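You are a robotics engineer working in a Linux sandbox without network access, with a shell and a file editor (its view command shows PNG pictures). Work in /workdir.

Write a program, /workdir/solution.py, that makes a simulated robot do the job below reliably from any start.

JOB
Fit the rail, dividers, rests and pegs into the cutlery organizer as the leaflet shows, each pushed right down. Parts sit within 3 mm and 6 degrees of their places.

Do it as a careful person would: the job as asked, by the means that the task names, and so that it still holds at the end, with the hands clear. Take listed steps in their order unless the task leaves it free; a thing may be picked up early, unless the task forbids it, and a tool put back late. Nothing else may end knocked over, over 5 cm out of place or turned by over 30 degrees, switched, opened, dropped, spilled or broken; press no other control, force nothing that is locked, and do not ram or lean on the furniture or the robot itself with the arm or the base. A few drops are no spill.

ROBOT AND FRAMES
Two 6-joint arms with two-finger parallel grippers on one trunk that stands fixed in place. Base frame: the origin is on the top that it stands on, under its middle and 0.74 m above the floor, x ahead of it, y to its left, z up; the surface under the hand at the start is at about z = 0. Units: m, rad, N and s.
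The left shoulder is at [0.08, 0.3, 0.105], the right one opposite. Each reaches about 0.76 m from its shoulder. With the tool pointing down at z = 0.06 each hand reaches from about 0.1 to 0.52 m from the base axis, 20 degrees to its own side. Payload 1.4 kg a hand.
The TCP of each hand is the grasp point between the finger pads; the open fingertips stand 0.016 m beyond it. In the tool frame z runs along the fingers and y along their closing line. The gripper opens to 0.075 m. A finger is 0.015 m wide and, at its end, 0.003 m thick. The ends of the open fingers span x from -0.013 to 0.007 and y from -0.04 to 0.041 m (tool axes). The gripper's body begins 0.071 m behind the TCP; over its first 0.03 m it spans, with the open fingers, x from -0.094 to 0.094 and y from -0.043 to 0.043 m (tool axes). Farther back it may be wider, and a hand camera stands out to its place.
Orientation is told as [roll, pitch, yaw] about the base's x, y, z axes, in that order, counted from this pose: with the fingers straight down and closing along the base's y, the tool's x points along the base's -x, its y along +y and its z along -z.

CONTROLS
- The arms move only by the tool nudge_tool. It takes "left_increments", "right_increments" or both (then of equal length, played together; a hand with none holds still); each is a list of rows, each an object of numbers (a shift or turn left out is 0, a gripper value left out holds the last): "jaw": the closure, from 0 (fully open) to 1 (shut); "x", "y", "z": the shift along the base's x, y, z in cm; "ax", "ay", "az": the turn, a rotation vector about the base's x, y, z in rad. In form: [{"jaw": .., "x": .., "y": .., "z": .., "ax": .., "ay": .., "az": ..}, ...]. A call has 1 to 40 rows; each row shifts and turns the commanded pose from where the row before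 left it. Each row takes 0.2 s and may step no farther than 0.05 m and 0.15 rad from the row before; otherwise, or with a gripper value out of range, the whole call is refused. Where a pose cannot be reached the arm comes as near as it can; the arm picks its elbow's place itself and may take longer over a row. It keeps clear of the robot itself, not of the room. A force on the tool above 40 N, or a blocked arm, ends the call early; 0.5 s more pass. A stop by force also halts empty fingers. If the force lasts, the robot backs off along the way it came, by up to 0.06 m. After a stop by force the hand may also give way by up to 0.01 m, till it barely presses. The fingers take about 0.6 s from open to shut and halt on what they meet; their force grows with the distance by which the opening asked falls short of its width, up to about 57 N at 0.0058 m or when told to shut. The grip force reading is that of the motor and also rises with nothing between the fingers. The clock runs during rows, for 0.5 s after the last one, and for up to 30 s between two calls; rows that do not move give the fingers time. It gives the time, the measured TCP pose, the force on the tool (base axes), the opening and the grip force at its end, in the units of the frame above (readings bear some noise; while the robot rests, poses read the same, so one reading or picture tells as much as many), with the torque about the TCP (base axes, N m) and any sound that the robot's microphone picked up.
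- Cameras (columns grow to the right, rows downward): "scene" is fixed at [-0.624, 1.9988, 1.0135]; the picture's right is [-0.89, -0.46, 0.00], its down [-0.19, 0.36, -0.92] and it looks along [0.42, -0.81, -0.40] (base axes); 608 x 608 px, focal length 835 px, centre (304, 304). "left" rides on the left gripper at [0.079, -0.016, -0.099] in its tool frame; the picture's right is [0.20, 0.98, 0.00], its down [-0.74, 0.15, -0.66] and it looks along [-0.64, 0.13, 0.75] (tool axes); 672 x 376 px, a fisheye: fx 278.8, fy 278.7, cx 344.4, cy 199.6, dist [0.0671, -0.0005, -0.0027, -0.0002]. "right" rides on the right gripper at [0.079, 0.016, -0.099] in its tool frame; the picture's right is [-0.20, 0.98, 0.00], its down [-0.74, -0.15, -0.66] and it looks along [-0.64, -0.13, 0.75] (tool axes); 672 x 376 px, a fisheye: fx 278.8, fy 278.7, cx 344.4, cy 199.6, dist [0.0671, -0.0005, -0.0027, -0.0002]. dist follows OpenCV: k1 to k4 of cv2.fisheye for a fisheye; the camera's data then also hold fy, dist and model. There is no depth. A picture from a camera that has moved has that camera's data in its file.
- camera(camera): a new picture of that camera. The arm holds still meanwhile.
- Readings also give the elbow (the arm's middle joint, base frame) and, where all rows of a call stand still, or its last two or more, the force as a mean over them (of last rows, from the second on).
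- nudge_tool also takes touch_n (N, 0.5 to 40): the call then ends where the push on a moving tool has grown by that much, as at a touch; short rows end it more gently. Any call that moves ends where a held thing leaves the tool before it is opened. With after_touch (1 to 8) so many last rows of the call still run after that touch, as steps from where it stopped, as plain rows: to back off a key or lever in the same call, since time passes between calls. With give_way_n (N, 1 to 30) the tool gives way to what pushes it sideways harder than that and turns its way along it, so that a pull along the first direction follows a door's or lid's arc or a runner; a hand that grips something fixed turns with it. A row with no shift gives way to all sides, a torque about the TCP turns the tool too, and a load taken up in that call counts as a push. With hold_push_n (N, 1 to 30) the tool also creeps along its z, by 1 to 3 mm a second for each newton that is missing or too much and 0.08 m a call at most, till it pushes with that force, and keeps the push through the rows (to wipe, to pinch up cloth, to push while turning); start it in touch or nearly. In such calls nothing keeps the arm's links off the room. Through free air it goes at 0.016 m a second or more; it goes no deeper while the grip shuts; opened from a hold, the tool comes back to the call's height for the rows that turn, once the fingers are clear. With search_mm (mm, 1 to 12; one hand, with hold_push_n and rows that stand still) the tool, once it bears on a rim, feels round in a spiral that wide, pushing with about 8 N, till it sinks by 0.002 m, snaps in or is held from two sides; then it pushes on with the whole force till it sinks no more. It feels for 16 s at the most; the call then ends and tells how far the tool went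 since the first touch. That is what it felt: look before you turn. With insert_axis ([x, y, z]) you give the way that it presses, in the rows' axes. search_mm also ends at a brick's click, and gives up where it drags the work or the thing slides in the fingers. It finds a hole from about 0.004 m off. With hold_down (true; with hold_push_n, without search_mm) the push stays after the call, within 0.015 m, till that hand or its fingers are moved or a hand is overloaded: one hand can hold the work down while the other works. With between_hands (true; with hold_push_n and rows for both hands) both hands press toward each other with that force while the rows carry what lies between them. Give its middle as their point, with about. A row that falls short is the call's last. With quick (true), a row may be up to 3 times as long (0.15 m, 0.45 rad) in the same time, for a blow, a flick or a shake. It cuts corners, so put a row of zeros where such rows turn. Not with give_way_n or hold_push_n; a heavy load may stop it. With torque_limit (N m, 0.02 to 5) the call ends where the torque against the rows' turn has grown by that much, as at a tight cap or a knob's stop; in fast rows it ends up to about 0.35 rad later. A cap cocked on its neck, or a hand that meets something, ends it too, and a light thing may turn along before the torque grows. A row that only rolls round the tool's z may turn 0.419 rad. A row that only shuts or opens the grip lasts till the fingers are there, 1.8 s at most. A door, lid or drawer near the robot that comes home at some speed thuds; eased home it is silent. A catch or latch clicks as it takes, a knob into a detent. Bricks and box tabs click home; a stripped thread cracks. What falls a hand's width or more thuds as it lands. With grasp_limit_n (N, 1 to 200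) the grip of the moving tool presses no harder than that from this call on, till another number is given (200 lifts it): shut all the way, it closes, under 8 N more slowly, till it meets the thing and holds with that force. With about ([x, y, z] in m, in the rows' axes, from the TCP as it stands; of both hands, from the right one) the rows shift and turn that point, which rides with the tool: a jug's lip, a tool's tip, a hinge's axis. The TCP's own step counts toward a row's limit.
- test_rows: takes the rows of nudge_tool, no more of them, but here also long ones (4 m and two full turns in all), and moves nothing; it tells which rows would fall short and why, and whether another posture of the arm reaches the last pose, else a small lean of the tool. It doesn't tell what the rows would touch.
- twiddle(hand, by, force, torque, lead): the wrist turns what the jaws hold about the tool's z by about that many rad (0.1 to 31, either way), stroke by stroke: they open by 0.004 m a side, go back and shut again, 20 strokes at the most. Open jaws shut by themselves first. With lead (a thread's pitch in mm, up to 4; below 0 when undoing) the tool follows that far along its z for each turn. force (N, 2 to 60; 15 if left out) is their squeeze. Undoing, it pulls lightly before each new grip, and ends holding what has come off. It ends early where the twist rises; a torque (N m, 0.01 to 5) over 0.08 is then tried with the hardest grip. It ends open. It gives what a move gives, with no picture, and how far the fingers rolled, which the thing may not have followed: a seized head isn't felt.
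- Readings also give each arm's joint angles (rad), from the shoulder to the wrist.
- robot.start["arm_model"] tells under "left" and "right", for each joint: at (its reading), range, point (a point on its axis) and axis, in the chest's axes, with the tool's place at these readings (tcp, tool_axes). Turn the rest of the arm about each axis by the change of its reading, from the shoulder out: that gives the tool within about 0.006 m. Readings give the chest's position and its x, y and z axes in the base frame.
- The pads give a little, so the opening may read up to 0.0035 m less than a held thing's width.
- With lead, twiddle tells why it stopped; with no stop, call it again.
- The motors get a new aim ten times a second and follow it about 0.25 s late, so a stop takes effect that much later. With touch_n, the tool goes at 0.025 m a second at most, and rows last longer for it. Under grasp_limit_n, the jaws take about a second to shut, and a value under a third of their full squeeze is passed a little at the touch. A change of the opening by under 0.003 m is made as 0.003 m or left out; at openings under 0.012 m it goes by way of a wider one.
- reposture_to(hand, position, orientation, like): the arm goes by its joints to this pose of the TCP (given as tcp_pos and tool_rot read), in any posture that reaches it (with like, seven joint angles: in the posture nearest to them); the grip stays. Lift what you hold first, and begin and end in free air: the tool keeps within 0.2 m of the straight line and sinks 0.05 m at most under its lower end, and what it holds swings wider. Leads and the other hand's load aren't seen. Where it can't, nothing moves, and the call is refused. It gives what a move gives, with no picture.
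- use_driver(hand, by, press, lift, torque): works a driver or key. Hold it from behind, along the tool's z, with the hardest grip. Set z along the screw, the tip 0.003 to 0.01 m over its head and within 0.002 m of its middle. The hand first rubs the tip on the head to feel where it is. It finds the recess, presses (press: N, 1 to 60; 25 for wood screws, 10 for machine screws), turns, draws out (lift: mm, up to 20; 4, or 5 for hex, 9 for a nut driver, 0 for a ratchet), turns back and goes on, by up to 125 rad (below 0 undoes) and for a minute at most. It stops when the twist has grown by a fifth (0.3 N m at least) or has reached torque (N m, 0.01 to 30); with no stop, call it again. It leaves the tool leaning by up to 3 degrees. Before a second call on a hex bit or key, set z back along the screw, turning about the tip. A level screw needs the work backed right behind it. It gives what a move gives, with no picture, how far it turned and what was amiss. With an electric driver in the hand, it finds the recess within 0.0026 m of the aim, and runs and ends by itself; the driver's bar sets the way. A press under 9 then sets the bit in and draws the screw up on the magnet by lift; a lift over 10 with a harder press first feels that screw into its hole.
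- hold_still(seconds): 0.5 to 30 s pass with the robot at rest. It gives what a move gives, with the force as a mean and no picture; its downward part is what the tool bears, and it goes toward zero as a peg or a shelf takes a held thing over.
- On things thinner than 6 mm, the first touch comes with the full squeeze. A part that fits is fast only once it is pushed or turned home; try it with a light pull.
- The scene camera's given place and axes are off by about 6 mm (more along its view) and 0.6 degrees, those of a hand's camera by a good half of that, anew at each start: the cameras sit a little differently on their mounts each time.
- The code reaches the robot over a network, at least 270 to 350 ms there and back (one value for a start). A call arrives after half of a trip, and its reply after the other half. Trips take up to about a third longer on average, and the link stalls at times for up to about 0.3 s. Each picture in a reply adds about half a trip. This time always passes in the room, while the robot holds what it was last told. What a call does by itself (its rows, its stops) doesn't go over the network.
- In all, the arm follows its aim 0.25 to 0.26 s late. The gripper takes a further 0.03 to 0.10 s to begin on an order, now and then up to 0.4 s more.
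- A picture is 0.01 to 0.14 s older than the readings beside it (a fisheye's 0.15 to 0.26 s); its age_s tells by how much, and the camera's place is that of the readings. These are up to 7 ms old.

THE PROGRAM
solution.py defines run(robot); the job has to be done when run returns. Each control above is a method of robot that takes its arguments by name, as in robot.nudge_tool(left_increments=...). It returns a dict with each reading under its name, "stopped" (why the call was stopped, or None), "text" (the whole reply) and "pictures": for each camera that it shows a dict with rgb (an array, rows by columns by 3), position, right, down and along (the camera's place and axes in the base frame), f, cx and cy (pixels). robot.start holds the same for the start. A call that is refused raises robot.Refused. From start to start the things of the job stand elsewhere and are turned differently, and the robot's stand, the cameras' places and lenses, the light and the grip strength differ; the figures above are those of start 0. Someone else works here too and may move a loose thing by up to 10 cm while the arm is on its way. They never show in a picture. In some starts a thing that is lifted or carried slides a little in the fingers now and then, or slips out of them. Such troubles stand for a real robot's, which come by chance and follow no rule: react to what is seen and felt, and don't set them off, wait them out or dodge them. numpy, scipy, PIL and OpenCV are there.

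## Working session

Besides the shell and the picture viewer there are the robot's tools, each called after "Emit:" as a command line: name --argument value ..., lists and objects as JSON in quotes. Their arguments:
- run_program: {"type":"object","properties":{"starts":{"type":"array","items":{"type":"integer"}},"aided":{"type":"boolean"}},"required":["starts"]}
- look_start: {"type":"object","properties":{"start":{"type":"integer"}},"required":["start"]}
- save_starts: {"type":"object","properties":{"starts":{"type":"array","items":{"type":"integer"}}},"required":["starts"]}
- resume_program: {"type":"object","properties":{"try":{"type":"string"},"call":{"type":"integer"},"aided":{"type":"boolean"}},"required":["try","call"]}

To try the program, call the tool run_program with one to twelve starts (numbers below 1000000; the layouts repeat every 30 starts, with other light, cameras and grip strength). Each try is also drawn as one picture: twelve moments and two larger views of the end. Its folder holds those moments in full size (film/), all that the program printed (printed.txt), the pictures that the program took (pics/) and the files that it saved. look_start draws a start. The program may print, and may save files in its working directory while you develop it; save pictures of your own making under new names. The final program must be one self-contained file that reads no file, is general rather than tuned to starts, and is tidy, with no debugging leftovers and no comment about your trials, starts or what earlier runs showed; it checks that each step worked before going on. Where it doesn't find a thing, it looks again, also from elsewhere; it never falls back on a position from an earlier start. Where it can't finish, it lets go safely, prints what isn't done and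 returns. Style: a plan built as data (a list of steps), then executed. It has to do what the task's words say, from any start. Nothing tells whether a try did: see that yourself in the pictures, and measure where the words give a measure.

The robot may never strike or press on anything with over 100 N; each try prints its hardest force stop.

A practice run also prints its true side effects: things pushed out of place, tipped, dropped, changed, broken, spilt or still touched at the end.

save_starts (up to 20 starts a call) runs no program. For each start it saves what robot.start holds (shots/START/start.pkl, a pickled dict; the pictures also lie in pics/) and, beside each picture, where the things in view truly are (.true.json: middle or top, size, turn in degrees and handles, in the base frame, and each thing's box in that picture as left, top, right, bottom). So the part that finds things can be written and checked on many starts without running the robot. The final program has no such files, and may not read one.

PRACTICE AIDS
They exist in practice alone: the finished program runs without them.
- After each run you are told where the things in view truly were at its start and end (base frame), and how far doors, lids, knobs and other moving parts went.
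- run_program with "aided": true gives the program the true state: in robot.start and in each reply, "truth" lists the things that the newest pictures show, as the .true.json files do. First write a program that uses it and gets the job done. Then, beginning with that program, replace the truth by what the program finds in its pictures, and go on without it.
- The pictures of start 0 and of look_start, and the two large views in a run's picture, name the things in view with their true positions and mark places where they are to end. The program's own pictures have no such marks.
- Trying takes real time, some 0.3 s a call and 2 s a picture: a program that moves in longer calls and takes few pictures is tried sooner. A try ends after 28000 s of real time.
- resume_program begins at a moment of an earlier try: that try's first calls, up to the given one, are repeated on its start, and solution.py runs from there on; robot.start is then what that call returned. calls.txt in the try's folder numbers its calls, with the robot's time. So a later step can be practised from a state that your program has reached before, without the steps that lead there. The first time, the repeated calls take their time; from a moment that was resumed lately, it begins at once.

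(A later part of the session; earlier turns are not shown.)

```bash
cd /workdir; python3 -c "
import cv2,numpy as np
a=cv2.imread('runs/003_start2/pics/000_scene.png')
cv2.imwrite('pics/a.png',cv2.resize(a,None,fx=2,fy=2,interpolation=cv2.INTER_CUBIC))
ims=[cv2.imread(f'shots/{s}/pics/000_scene.png') for s in range(6,18)]
cv2.imwrite('pics/b.png',np.vstack([np.hstack(ims[:4]),np.hstack(ims[4:8]),np.hstack(ims[8:])]))
ims=[cv2.imread(f'shots/{s}/pics/000_scene.png') for s in range(18,30)]
cv2.imwrite('pics/c.png',np.vstack([np.hstack(ims[:4]),np.hstack(ims[4:8]),np.hstack(ims[8:])]))
import pickle
for s in range(30):
    d=pickle.load(open(f'shots/{s}/start.pkl','rb'))
    print(s,d['left_tcp_pos'],d['right_tcp_pos'],d['left_tool_rot'],d['right_tool_rot'],d['chest position'],d['pictures']['left']['f'],d['pictures']['left']['cx'],d['pictures']['left']['cy'],d['pictures']['left']['dist'],d['pictures']['right']['f'],d['pictures']['scene']['f'])
"
```

```text
0 [0.3964, 0.2971, 0.132] [0.3993, -0.2972, 0.1311] [-0.007, 0.005, 0.005] [0.005, -0.007, -0.005] [-0.0, -0.0002, 0.1049] 278.8 344.4 199.6 [ 0.0671 -0.0005 -0.0027 -0.0002] 278.8 835.2
1 [0.3984, 0.2971, 0.1319] [0.397, -0.298, 0.1315] [-0.005, -0.004, 0.003] [0.003, 0.002, -0.003] [0.0, -0.0, 0.1049] 278.8 344.4 199.6 [ 0.0671 -0.0005 -0.0027 -0.0002] 278.8 835.2
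2 [0.3988, 0.2973, 0.1322] [0.1582, -0.5392, 0.1312] [-0.003, -0.003, 0.005] [-0.005, 0.005, -0.005] [-0.0, -0.0002, 0.105] 278.8 344.4 199.6 [ 0.0671 -0.0005 -0.0027 -0.0002] 278.8 822.3
3 [0.3971, 0.297, 0.1318] [0.0863, -0.6426, 0.1317] [-0.005, 0.004, 0.005] [-0.008, 0.004, -0.007] [-0.0001, -0.0001, 0.105] 278.8 344.4 199.6 [ 0.0671 -0.0005 -0.0027 -0.0002] 278.8 499.0
4 [0.3985, 0.2973, 0.1321] [0.1583, -0.5392, 0.1314] [-0.005, -0.004, 0.003] [-0.007, 0.007, -0.004] [-0.0001, -0.0, 0.105] 278.8 344.4 199.6 [ 0.0671 -0.0005 -0.0027 -0.0002] 278.8 522.4
5 [0.3993, 0.2973, 0.1221] [0.1581, -0.5385, 0.1309] [-0.005, -0.005, 0.003] [-0.003, 0.005, -0.003] [-0.0, -0.0001, 0.1049] 278.8 344.4 199.6 [ 0.0671 -0.0005 -0.0027 -0.0002] 278.8 585.1
6 [0.3978, 0.2975, 0.1331] [0.3971, -0.2978, 0.1318] [-0.004, 0.0, 0.005] [0.005, 0.002, -0.009] [-0.0001, -0.0001, 0.1049] 278.8 344.4 199.6 [ 0.0671 -0.0005 -0.0027 -0.0002] 278.8 835.2
7 [0.3989, 0.2976, 0.1319] [0.3986, -0.2976, 0.131] [-0.004, -0.005, 0.005] [0.003, -0.003, -0.005] [0.0, 0.0, 0.1051] 278.8 344.4 199.6 [ 0.0671 -0.0005 -0.0027 -0.0002] 278.8 523.1
8 [0.3989, 0.2973, 0.1318] [0.3987, -0.2977, 0.1312] [-0.005, -0.005, 0.004] [0.004, -0.005, -0.005] [0.0001, 0.0, 0.105] 278.8 344.4 199.6 [ 0.0671 -0.0005 -0.0027 -0.0002] 278.8 824.1
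9 [0.3981, 0.2976, 0.1331] [0.3991, -0.2973, 0.1312] [-0.003, -0.002, 0.005] [0.005, -0.005, -0.007] [-0.0001, -0.0001, 0.1051] 278.8 344.4 199.6 [ 0.0671 -0.0005 -0.0027 -0.0002] 278.8 498.9
10 [0.3974, 0.2974, 0.1328] [0.399, -0.2977, 0.1309] [-0.004, 0.002, 0.007] [0.005, -0.005, 0.009] [-0.0001, 0.0001, 0.105] 278.8 344.4 199.6 [ 0.0671 -0.0005 -0.0027 -0.0002] 278.8 536.0
11 [0.3975, 0.2975, 0.1227] [0.4002, -0.2976, 0.1308] [-0.007, 0.0, 0.005] [0.003, -0.008, -0.003] [0.0001, -0.0002, 0.105] 278.8 344.4 199.6 [ 0.0671 -0.0005 -0.0027 -0.0002] 278.8 537.9
12 [0.3979, 0.2975, 0.1402] [0.3985, -0.2973, 0.131] [-0.005, -0.002, 0.005] [0.005, -0.004, -0.004] [-0.0001, 0.0002, 0.1049] 278.8 344.4 199.6 [ 0.0671 -0.0005 -0.0027 -0.0002] 278.8 240.6
13 [0.3978, 0.2974, 0.1321] [0.3988, -0.2976, 0.1311] [-0.004, 0.0, 0.005] [0.003, -0.005, -0.005] [0.0001, 0.0001, 0.105] 278.8 344.4 199.6 [ 0.0671 -0.0005 -0.0027 -0.0002] 278.8 577.8
14 [0.3987, 0.2975, 0.1234] [0.1875, -0.6259, 0.1202] [-0.005, -0.003, 0.005] [-0.005, 0.003, -0.003] [-0.0, -0.0, 0.1049] 278.8 344.4 199.6 [ 0.0671 -0.0005 -0.0027 -0.0002] 278.8 835.2
15 [0.3989, 0.2973, 0.1318] [0.3977, -0.2975, 0.1311] [-0.007, -0.004, 0.005] [0.005, 0.0, -0.005] [-0.0001, -0.0002, 0.1049] 278.8 344.4 199.6 [ 0.0671 -0.0005 -0.0027 -0.0002] 278.8 835.2
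16 [0.3997, 0.2975, 0.114] [0.3992, -0.2974, 0.1311] [-0.005, -0.009, 0.005] [0.005, -0.007, -0.004] [0.0, -0.0, 0.105] 278.8 344.4 199.6 [ 0.0671 -0.0005 -0.0027 -0.0002] 278.8 504.1
17 [0.3984, 0.2976, 0.1333] [0.3969, -0.2976, 0.1319] [-0.005, -0.004, 0.003] [0.005, 0.004, -0.005] [0.0002, 0.0002, 0.1049] 278.8 344.4 199.6 [ 0.0671 -0.0005 -0.0027 -0.0002] 278.8 721.2
18 [0.3992, 0.2971, 0.1332] [0.3975, -0.2974, 0.1317] [-0.005, -0.007, 0.005] [0.005, 0.002, -0.003] [0.0, -0.0001, 0.105] 278.8 344.4 199.6 [ 0.0671 -0.0005 -0.0027 -0.0002] 278.8 731.5
19 [0.3986, 0.2976, 0.1319] [0.3986, -0.2974, 0.1311] [-0.005, -0.003, 0.005] [0.005, -0.003, -0.007] [-0.0001, 0.0001, 0.1048] 278.8 344.4 199.6 [ 0.0671 -0.0005 -0.0027 -0.0002] 278.8 241.9
20 [0.3988, 0.297, 0.1291] [0.3983, -0.2972, 0.1311] [-0.005, -0.004, 0.004] [0.005, -0.002, -0.005] [0.0001, 0.0, 0.105] 278.8 344.4 199.6 [ 0.0671 -0.0005 -0.0027 -0.0002] 278.8 835.2
21 [0.3983, 0.2977, 0.1355] [0.3984, -0.2977, 0.1309] [-0.005, -0.001, 0.005] [0.003, -0.004, -0.005] [-0.0, -0.0, 0.105] 278.8 344.4 199.6 [ 0.0671 -0.0005 -0.0027 -0.0002] 278.8 799.1
22 [0.3971, 0.297, 0.1305] [0.3997, -0.2967, 0.1306] [-0.007, 0.004, 0.004] [0.009, -0.009, -0.004] [-0.0, 0.0, 0.105] 278.8 344.4 199.6 [ 0.0671 -0.0005 -0.0027 -0.0002] 278.8 835.2
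23 [0.3992, 0.2977, 0.1235] [0.3983, -0.2973, 0.1309] [-0.004, -0.007, 0.005] [0.005, -0.002, -0.003] [-0.0002, 0.0, 0.1049] 278.8 344.4 199.6 [ 0.0671 -0.0005 -0.0027 -0.0002] 278.8 509.2
24 [0.399, 0.2971, 0.1219] [0.3979, -0.2979, 0.1311] [-0.005, -0.007, 0.005] [0.003, -0.002, -0.005] [0.0, -0.0, 0.1049] 278.8 344.4 199.6 [ 0.0671 -0.0005 -0.0027 -0.0002] 278.8 723.8
25 [0.3972, 0.2975, 0.1324] [0.3996, -0.2975, 0.1308] [-0.003, 0.004, 0.005] [0.005, -0.007, -0.005] [-0.0001, 0.0001, 0.105] 278.8 344.4 199.6 [ 0.0671 -0.0005 -0.0027 -0.0002] 278.8 531.3
26 [0.3968, 0.2971, 0.1326] [0.399, -0.2977, 0.1308] [-0.005, 0.003, 0.004] [0.003, -0.005, -0.005] [0.0002, 0.0001, 0.1048] 278.8 344.4 199.6 [ 0.0671 -0.0005 -0.0027 -0.0002] 278.8 555.6
27 [0.3971, 0.2973, 0.135] [0.3973, -0.2978, 0.1321] [-0.005, 0.002, 0.003] [0.003, 0.002, -0.005] [0.0, 0.0001, 0.1049] 278.8 344.4 199.6 [ 0.0671 -0.0005 -0.0027 -0.0002] 278.8 727.1
28 [0.3992, 0.2971, 0.1252] [0.3985, -0.2974, 0.1313] [-0.007, -0.005, 0.004] [0.005, -0.005, -0.005] [0.0, -0.0001, 0.1051] 278.8 344.4 199.6 [ 0.0671 -0.0005 -0.0027 -0.0002] 278.8 809.1
29 [0.3972, 0.2975, 0.1321] [0.1585, -0.5396, 0.1314] [-0.007, 0.003, 0.004] [-0.009, 0.005, -0.005] [-0.0, 0.0, 0.105] 278.8 344.4 199.6 [ 0.0671 -0.0005 -0.0027 -0.0002] 278.8 599.7
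```

View /workdir/pics/a.png

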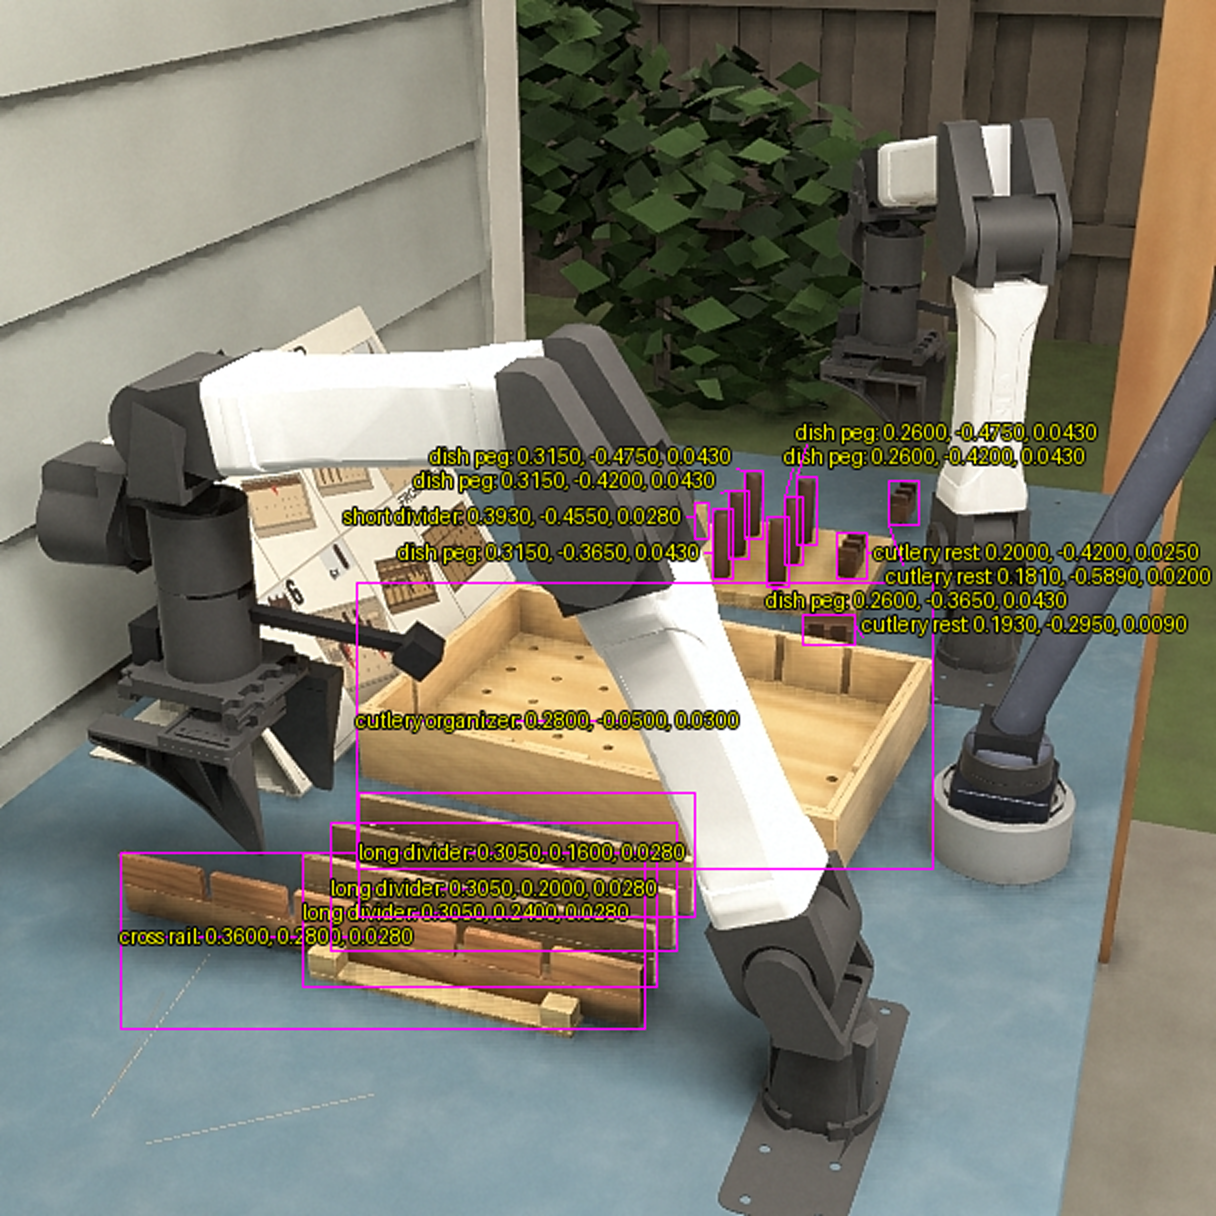

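View /workdir/pics/b.png

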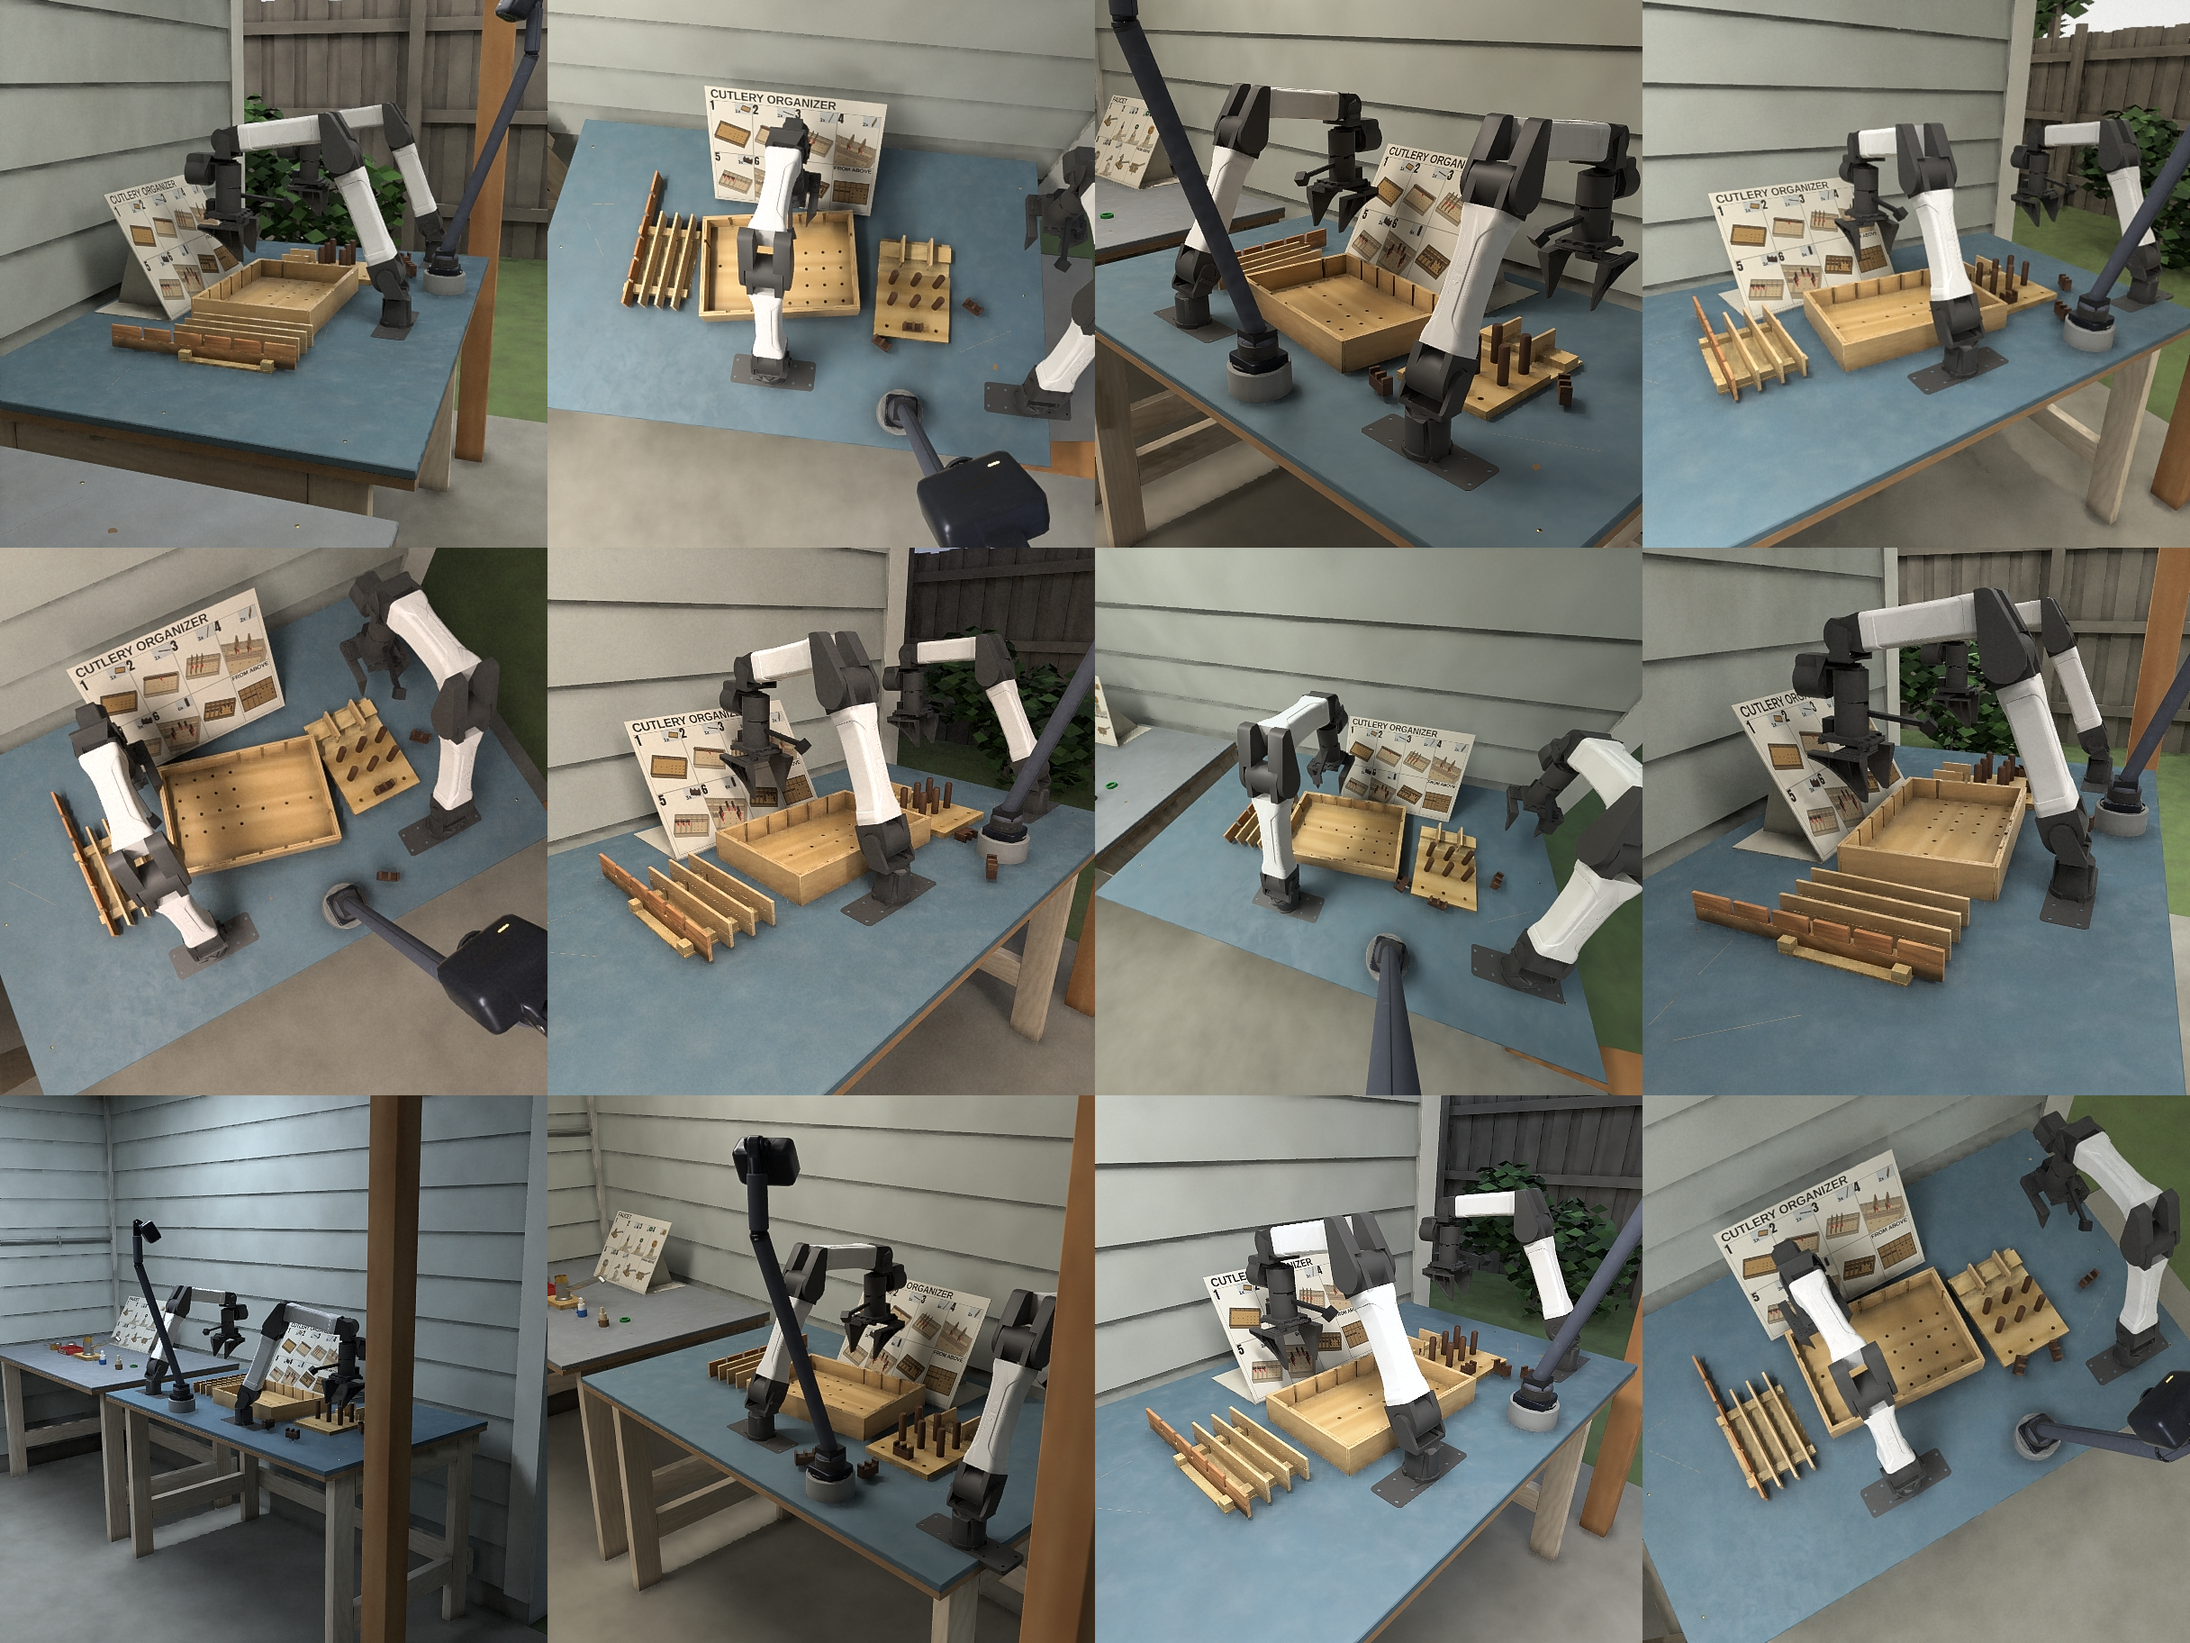

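```bash
cd /workdir; python3 -c "
import cv2,numpy as np
a=cv2.imread('shots/10/pics/000_scene.png')[30:380,40:500]
cv2.imwrite('pics/a.png',cv2.resize(a,None,fx=4,fy=4,interpolation=cv2.INTER_CUBIC))
"
```

```text
(no output)
```

View /workdir/pics/a.png

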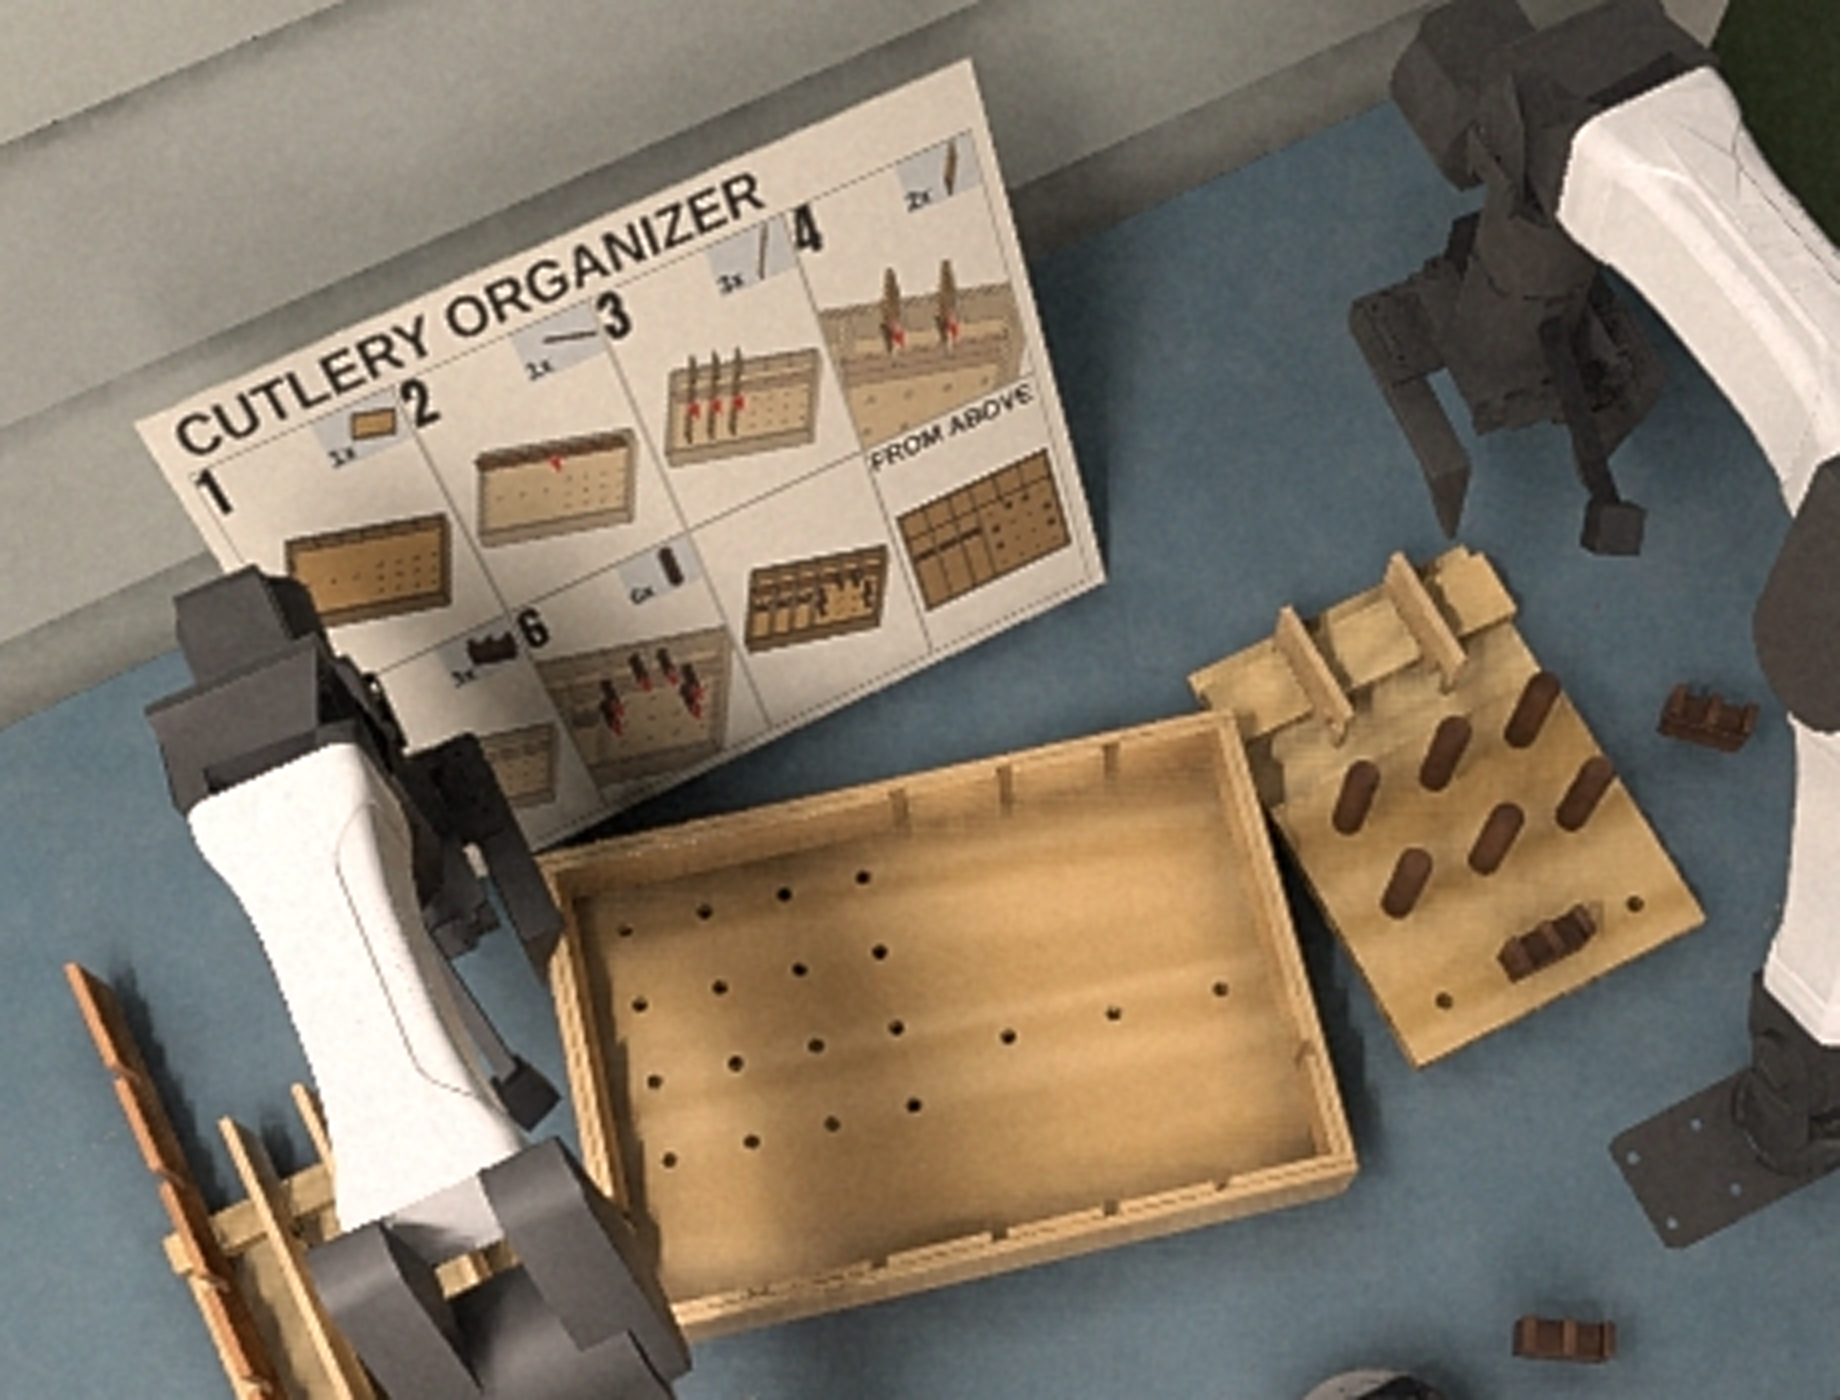

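```bash
mkdir -p /workdir/dev; cd /workdir; cat > dev/ex_base.py <<'EOF'
import numpy as np, pickle, time, os
from scipy.spatial.transform import Rotation as Rot
R0=np.diag([-1.,1.,-1.])
def rot_of(rpy): return Rot.from_euler('xyz',rpy).as_matrix()@R0
LOG=[]
class Ex:
    def __init__(s,robot):
        s.r=robot; s.last=robot.start
        s.cmd={h:(np.array(s.last[h+'_tcp_pos']),rot_of(s.last[h+'_tool_rot'])) for h in('left','right')}
    def log(s,tag,rep):
        LOG.append((tag,rep,{h:(p.copy(),R.copy()) for h,(p,R) in s.cmd.items()}))
    def go(s,h,p,rpy,jaw=None,step=0.04,**kw):
        p0,Ra=s.cmd[h]; p=np.array(p,float); Rb=rot_of(rpy)
        rv=Rot.from_matrix(Rb@Ra.T).as_rotvec(); d=p-p0
        n=int(max(1,np.ceil(np.linalg.norm(d)/step),np.ceil(np.linalg.norm(rv)/0.14)))
        row=dict(x=d[0]*100/n,y=d[1]*100/n,z=d[2]*100/n,ax=rv[0]/n,ay=rv[1]/n,az=rv[2]/n)
        if jaw is not None: row['jaw']=jaw
        t=time.time()
        rep=s.r.nudge_tool(**{h+'_increments':[row]*n},**kw)
        s.cmd[h]=(p,Rb); s.last=rep; s.log('go',rep)
        print('go',h,p,rpy,'->',rep[h+'_tcp_pos'],rep[h+'_tool_rot'],rep[h+'_ft_force'],rep['stopped'],rep['time'],list(rep.get('pictures',{})),'%.2f'%(time.time()-t))
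        return rep
    def pic(s,h):
        t=time.time()
        rep=s.r.camera(camera=h); s.log('pic',rep); print('pic',h,'%.2f'%(time.time()-t),list(rep.keys()))
        return rep
    def save(s):
        pickle.dump(LOG,open('log.pkl','wb'))
EOF
cat dev/ex_base.py > solution.py; cat >> solution.py <<'EOF'
def run(robot):
    print(os.getcwd(), os.listdir('.'), dir(robot))
    e=Ex(robot)
    r=e.go('left',[0.33,0.25,0.25],[0,0,0])
    print(r['text'])
    r=e.pic('left'); print(r['text'])
    e.go('left',[0.38,0.25,0.25],[0,0.4,0]); e.pic('left')
    e.go('left',[0.40,0.15,0.17],[0,0,0]); e.pic('left')
    e.go('left',[0.43,0.10,0.12],[0,-0.3,0]); e.pic('left')
    e.go('left',[0.43,0.20,0.12],[0,-0.3,0]); e.pic('left')
    e.go('left',[0.43,0.33,0.12],[0,-0.3,0]); e.pic('left')
    e.go('left',[0.30,0.21,0.20],[0,0.5,0]); e.pic('left')
    e.go('left',[0.28,0.21,0.12],[0,0,0]); e.pic('left')
    e.go('left',[0.28,0.50,0.14],[0,0,0]); e.pic('left')
    e.go('left',[0.30,0.50,0.14],[0,0,1.57]); e.pic('left')
    e.go('left',[0.30,0.55,0.10],[0,0,-1.57]); e.pic('left')
    e.go('right',[0.25,-0.12,0.18],[0,0,0]); e.pic('right')
    e.go('right',[0.20,-0.12,0.12],[0,0.3,0]); e.pic('right')
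    e.go('right',[0.25,-0.264,0.08],[0,0,0]); e.pic('right')
    e.go('right',[0.16,-0.12,0.10],[0,0,1.0]); e.pic('right')
    e.save()
EOF
```

```text
(no output)
```

Emit:
run_program --starts '[0]' --aided true

```text
start 0: the program ran to its end; ended at 38 s after 30 calls; force stops 1, the hardest at 50 N; side effects: org long2 is still touched; picture: runs/004_start0/film.png
truly, at the start (base frame, m): cutlery organizer middle [0.303, 0.211, 0.03], turned -73.0 degrees; cross rail middle [0.36, 0.58, 0.028], turned 0.0 degrees; long divider middle [0.305, 0.54, 0.028], turned 0.0 degrees; long divider middle [0.305, 0.5, 0.028], turned 0.0 degrees; long divider middle [0.305, 0.46, 0.028], turned 0.0 degrees; short divider middle [0.393, -0.085, 0.028], turned 0.0 degrees; short divider middle [0.393, -0.155, 0.028], turned 0.0 degrees; dish peg middle [0.26, -0.065, 0.043], turned -90.0 degrees; dish peg middle [0.26, -0.12, 0.043], turned -90.0 degrees; dish peg middle [0.26, -0.175, 0.043], turned -90.0 degrees; dish peg middle [0.315, -0.065, 0.043], turned -90.0 degrees; dish peg middle [0.315, -0.12, 0.043], turned -90.0 degrees; dish peg middle [0.315, -0.175, 0.043], turned -90.0 degrees; cutlery rest middle [0.14, -0.092, 0.009], turned -75.0 degrees; cutlery rest middle [0.087, -0.153, 0.02], turned 177.0 degrees; cutlery rest middle [0.249, -0.264, 0.02], turned -14.0 degrees
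truly, at the end (base frame, m): cutlery organizer middle [0.342, 0.21, 0.03], turned -62.0 degrees; cross rail middle [0.36, 0.58, 0.028], turned 0.0 degrees; long divider middle [0.305, 0.54, 0.028], turned 0.0 degrees; long divider middle [0.305, 0.5, 0.028], turned 0.0 degrees; long divider middle [0.306, 0.461, 0.028], turned 0.0 degrees; short divider middle [0.393, -0.085, 0.028], turned 0.0 degrees; short divider middle [0.393, -0.155, 0.028], turned 0.0 degrees; dish peg middle [0.26, -0.065, 0.043], turned -90.0 degrees; dish peg middle [0.26, -0.12, 0.043], turned -90.0 degrees; dish peg middle [0.26, -0.175, 0.043], turned -90.0 degrees; dish peg middle [0.315, -0.065, 0.043], turned -90.0 degrees; dish peg middle [0.315, -0.12, 0.043], turned -90.0 degrees; dish peg middle [0.315, -0.175, 0.043], turned -90.0 degrees; cutlery rest middle [0.14, -0.092, 0.009], turned -75.0 degrees; cutlery rest middle [0.087, -0.153, 0.02], turned 177.0 degrees; cutlery rest middle [0.249, -0.264, 0.02], turned -14.0 degrees
.0 [] 0.47
pic left 0.63 ['stopped', 'text', 'taken', 'truth', 'pictures']
go left [0.43 0.1  0.12] [0, -0.3, 0] -> [0.4293, 0.1327, 0.0311] [-0.007, -0.689, -0.005] [-1.1, 0.3, 3.2] None 7.0 [] 0.43
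pic left 0.62 ['stopped', 'text', 'taken', 'truth', 'pictures']
go left [0.43 0.2  0.12] [0, -0.3, 0] -> [0.4288, 0.1869, 0.0375] [-0.255, -0.686, 0.046] [-2.5, -13.2, 4.4] None 9.0 [] 0.56
pic left 0.70 ['stopped', 'text', 'taken', 'truth', 'pictures']
go left [0.43 0.33 0.12] [0, -0.3, 0] -> [0.4193, 0.2775, 0.0455] [-0.49, -0.689, 0.075] [-4.1, -34.8, 7.0] None 11.1 [] 0.77
pic left 0.99 ['stopped', 'text', 'taken', 'truth', 'pictures']
go left [0.3  0.21 0.2 ] [0, 0.5, 0] -> [0.287, 0.1583, 0.1255] [-0.433, 0.099, 0.051] [-3.3, -0.6, -1.3] None 14.3 [] 0.76
pic left 0.71 ['stopped', 'text', 'taken', 'truth', 'pictures']
go left [0.28 0.21 0.12] [0, 0, 0] -> [0.2692, 0.1568, 0.0487] [-0.471, -0.386, 0.058] [1.8, -0.6, 1.8] None 16.5 [] 0.49
pic left 0.74 ['stopped', 'text', 'taken', 'truth', 'pictures']
go left [0.28 0.5  0.14] [0, 0, 0] -> [0.269, 0.4271, 0.0761] [-0.595, -0.387, 0.145] [1.7, -8.2, 4.2] None 19.5 [] 0.82
pic left 0.70 ['stopped', 'text', 'taken', 'truth', 'pictures']
go left [0.3  0.5  0.14] [0, 0, 1.57] -> [0.2932, 0.4422, 0.066] [-0.492, -0.356, 1.623] [2.7, 0.1, 3.1] None 23.3 [] 1.16
pic left 0.90 ['stopped', 'text', 'taken', 'truth', 'pictures']
go left [0.3  0.55 0.1 ] [0, 0, -1.57] -> [0.2423, 0.4206, 0.0829] [-0.766, -0.119, -0.068] [1.9, 2.5, 0.6] stopped in row 16 (left hand): the force on the tool passed its limit at 50 N (the readings are from after the stop); the commanded pose is now the measured one 27.9 [] 1.42
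pic left 0.73 ['stopped', 'text', 'taken', 'truth', 'pictures']
go right [ 0.25 -0.12  0.18] [0, 0, 0] -> [0.2492, -0.1202, 0.1778] [0.007, 0.002, 0.004] [3.2, 1.2, 0.4] None 30.5 [] 0.83
pic right 0.82 ['stopped', 'text', 'taken', 'truth', 'pictures']
go right [ 0.2  -0.12  0.12] [0, 0.3, 0] -> [0.198, -0.121, 0.1224] [-0.004, 0.298, -0.001] [-0.5, -0.2, 1.0] None 32.5 [] 0.60
pic right 0.69 ['stopped', 'text', 'taken', 'truth', 'pictures']
go right [ 0.25  -0.264  0.08 ] [0, 0, 0] -> [0.249, -0.2629, 0.0791] [0.0, 0.005, -0.002] [1.5, 0.4, 1.6] None 34.7 [] 0.64
pic right 0.68 ['stopped', 'text', 'taken', 'truth', 'pictures']
go right [ 0.16 -0.12  0.1 ] [0, 0, 1.0] -> [0.1612, -0.1225, 0.099] [0.0, -0.008, 0.995] [-1.5, -2.5, -0.9] None 37.7 [] 0.94
pic right 0.81 ['stopped', 'text', 'taken', 'truth', 'pictures']
```

```bash
cd /workdir/runs/004_start0; ls . pics film; cat printed.txt | cut -c1-400| head -60; cat calls.txt | cut -c1-200 | head -8
```

```text
.:
calls.txt
film
film.png
log.pkl
pics
printed.txt
solution.py

film:
00_0s.png
01_5s.png
02_5s.png
03_11s.png
04_17s.png
05_17s.png
06_23s.png
07_23s.png
08_30s.png
09_38s.png
10_38s.png
11_38s.png

pics:
000_left.json
000_left.png
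000_right.json
000_right.png
000_scene.json
000_scene.png
002_left.json
002_left.png
004_left.json
004_left.png
006_left.json
006_left.png
009_left.json
009_left.png
011_left.json
011_left.png
014_left.json
014_left.png
016_left.json
016_left.png
019_left.json
019_left.png
021_left.json
021_left.png
024_left.json
024_left.png
026_left.json
026_left.png
029_right.json
029_right.png
031_right.json
031_right.png
033_right.json
033_right.png
036_right.json
036_right.png
/workdir/runs/004_start0 ['.link', 'solution.py', 'printed.txt', 'pics'] ['Refused', '__class__', '__delattr__', '__dict__', '__dir__', '__doc__', '__eq__', '__firstlineno__', '__format__', '__ge__', '__getattr__', '__getattribute__', '__getstate__', '__gt__', '__hash__', '__init__', '__init_subclass__', '__le__', '__lt__', '__module__', '__ne__', '__new__', '__reduce__', '__reduce_ex__', '__repr_
go left [0.33 0.25 0.25] [0, 0, 0] -> [0.3796, 0.2851, 0.1598] [-0.007, -0.002, -0.002] [3.5, -0.1, 0.7] None 1.1 [] 0.31
time: 1.1
left_tcp_pos: [0.3796, 0.2851, 0.1598]
left_tool_rot: [-0.007, -0.002, -0.002]
left_ft_force: [3.5, -0.1, 0.7]
left_moment: [-0.02, -0.01, -0.03]
left_gripper_width: 0.0751
left_grasp_force: 0.1
left_joint angles: [0.038, 0.372, 0.0, 1.243, 1.525, 1.564, 0.037]
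left_elbow: [0.1762, 0.2959, 0.3509]
left hand out of reach, approached as far as the arm can: row 2 (row 2: joint 4 at its end (1 is at the shoulder); short by 0.034 m and 0.0 rad)
right_tcp_pos: [0.3994, -0.2971, 0.1312]
right_tool_rot: [0.005, -0.007, -0.005]
right_ft_force: [-0.3, 1.2, -0.2]
right_moment: [0.01, 0.05, -0.03]
right_gripper_width: 0.0751
right_grasp_force: 0.2
right_joint angles: [0.005, 0.433, 0.0, 1.271, 1.431, 1.566, 0.009]
right_elbow: [0.191, -0.2991, 0.3451]
left joints allow a turn about the tool's z of: [2.094, -2.094]
chest position: [-0.0, -0.0002, 0.1049]
chest axes: [[1.0, 0.0, 0.0], [0.0, 1.0, 0.0], [0.0, 0.0, 1.0]]
pic left 0.79 ['stopped', 'text', 'taken', 'truth', 'pictures']
taken
go left [0.38 0.25 0.25] [0, 0.4, 0] -> [0.3791, 0.2845, 0.1593] [-0.007, 0.0, -0.002] [3.4, 0.4, 1.3] None 2.7 [] 0.30
pic left 0.62 ['stopped', 'text', 'taken', 'truth', 'pictures']
go left [0.4  0.15 0.17] [0, 0, 0] -> [0.3976, 0.1822, 0.0794] [-0.009, -0.392, 0.002] [3.4, -2.2, 1.0] None 5.0 [] 0.47
pic left 0.63 ['stopped', 'text', 'taken', 'truth', 'pictures']
go left [0.43 0.1  0.12] [0, -0.3, 0] -> [0.4293, 0.1327, 0.0311] [-0.007, -0.689, -0.005] [-1.1, 0.3, 3.2] None 7.0 [] 0.43
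pic left 0.62 ['stopped', 'text', 'taken', 'truth', 'pictures']
go left [0.43 0.2  0.12] [0, -0.3, 0] -> [0.4288, 0.1869, 0.0375] [-0.255, -0.686, 0.046] [-2.5, -13.2, 4.4] None 9.0 [] 0.56
pic left 0.70 ['stopped', 'text', 'taken', 'truth', 'pictures']
go left [0.43 0.33 0.12] [0, -0.3, 0] -> [0.4193, 0.2775, 0.0455] [-0.49, -0.689, 0.075] [-4.1, -34.8, 7.0] None 11.1 [] 0.77
pic left 0.99 ['stopped', 'text', 'taken', 'truth', 'pictures']
go left [0.3  0.21 0.2 ] [0, 0.5, 0] -> [0.287, 0.1583, 0.1255] [-0.433, 0.099, 0.051] [-3.3, -0.6, -1.3] None 14.3 [] 0.76
pic left 0.71 ['stopped', 'text', 'taken', 'truth', 'pictures']
go left [0.28 0.21 0.12] [0, 0, 0] -> [0.2692, 0.1568, 0.0487] [-0.471, -0.386, 0.058] [1.8, -0.6, 1.8] None 16.5 [] 0.49
pic left 0.74 ['stopped', 'text', 'taken', 'truth', 'pictures']
go left [0.28 0.5  0.14] [0, 0, 0] -> [0.269, 0.4271, 0.0761] [-0.595, -0.387, 0.145] [1.7, -8.2, 4.2] None 19.5 [] 0.82
pic left 0.70 ['stopped', 'text', 'taken', 'truth', 'pictures']
go left [0.3  0.5  0.14] [0, 0, 1.57] -> [0.2932, 0.4422, 0.066] [-0.492, -0.356, 1.623] [2.7, 0.1, 3.1] None 23.3 [] 1.16
pic left 0.90 ['stopped', 'text', 'taken', 'truth', 'pictures']
go left [0.3  0.55 0.1 ] [0, 0, -1.57] -> [0.2423, 0.4206, 0.0829] [-0.766, -0.119, -0.068] [1.9, 2.5, 0.6] stopped in row 16 (left hand): the force on the tool passed its limit at 50 N (the readings are from after the stop); the commanded pose is now the measured one 27.9 [] 1.42
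pic left 0.73 ['stopped', 'text', 'taken', 'truth', 'pictures']
go right [ 0.25 -0.12  0.18] [0, 0, 0] -> [0.2492, -0.1202, 0.1778] [0.007, 0.002, 0.004] [3.2, 1.2, 0.4] None 30.5 [] 0.83
pic right 0.82 ['stopped', 'text', 'taken', 'truth', 'pictures']
go right [ 0.2  -0.12  0.12] [0, 0.3, 0] -> [0.198, -0.121, 0.1224] [-0.004, 0.298, -0.001] [-0.5, -0.2, 1.0] None 32.5 [] 0.60
pic right 0.69 ['stopped', 'text', 'taken', 'truth', 'pictures']
go right [ 0.25  -0.264  0.08 ] [0, 0, 0] -> [0.249, -0.2629, 0.0791] [0.0, 0.005, -0.002] [1.5, 0.4, 1.6] None 34.7 [] 0.64
pic right 0.68 ['stopped', 'text', 'taken', 'truth', 'pictures']
go right [ 0.16 -0.12  0.1 ] [0, 0, 1.0] -> [0.1612, -0.1225, 0.099] [0.0, -0.008, 0.995] [-1.5, -2.5, -0.9] None 37.7 [] 0.94
pic right 0.81 ['stopped', 'text', 'taken', 'truth', 'pictures']
1 1.1 s nudge_tool
2 1.4 s camera
3 2.7 s nudge_tool
4 3.0 s camera
5 5.0 s nudge_tool
6 5.4 s camera
7 7.0 s nudge_tool
8 7.3 s camera
```

```bash
cd /workdir; cat > dev/mont.py <<'EOF'
import cv2,numpy as np,sys,glob
def mont(files,out,cols=3,scale=1.0):
    ims=[cv2.imread(f) if isinstance(f,str) else f for f in files]
    for f,i in zip(files,ims):
        if isinstance(f,str): cv2.putText(i,f.split('/')[-1][:-4],(5,15),0,0.5,(0,255,255),1)
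    h=max(i.shape[0] for i in ims); w=max(i.shape[1] for i in ims)
    ims=[cv2.copyMakeBorder(i,0,h-i.shape[0],0,w-i.shape[1],0) for i in ims]
    while len(ims)%cols: ims.append(np.zeros_like(ims[0]))
    m=np.vstack([np.hstack(ims[i:i+cols]) for i in range(0,len(ims),cols)])
    if scale!=1: m=cv2.resize(m,None,fx=scale,fy=scale,interpolation=cv2.INTER_CUBIC if scale>1 else cv2.INTER_AREA)
    cv2.imwrite(out,m)
if __name__=='__main__':
    mont(sys.argv[3:],'/workdir/pics/a.png',int(sys.argv[1]),float(sys.argv[2]))
EOF
python3 dev/mont.py 3 1 runs/004_start0/pics/0{02,06,09,11,16,19,21,24,29,31,33,36}_*.png
```

```text
(no output)
```

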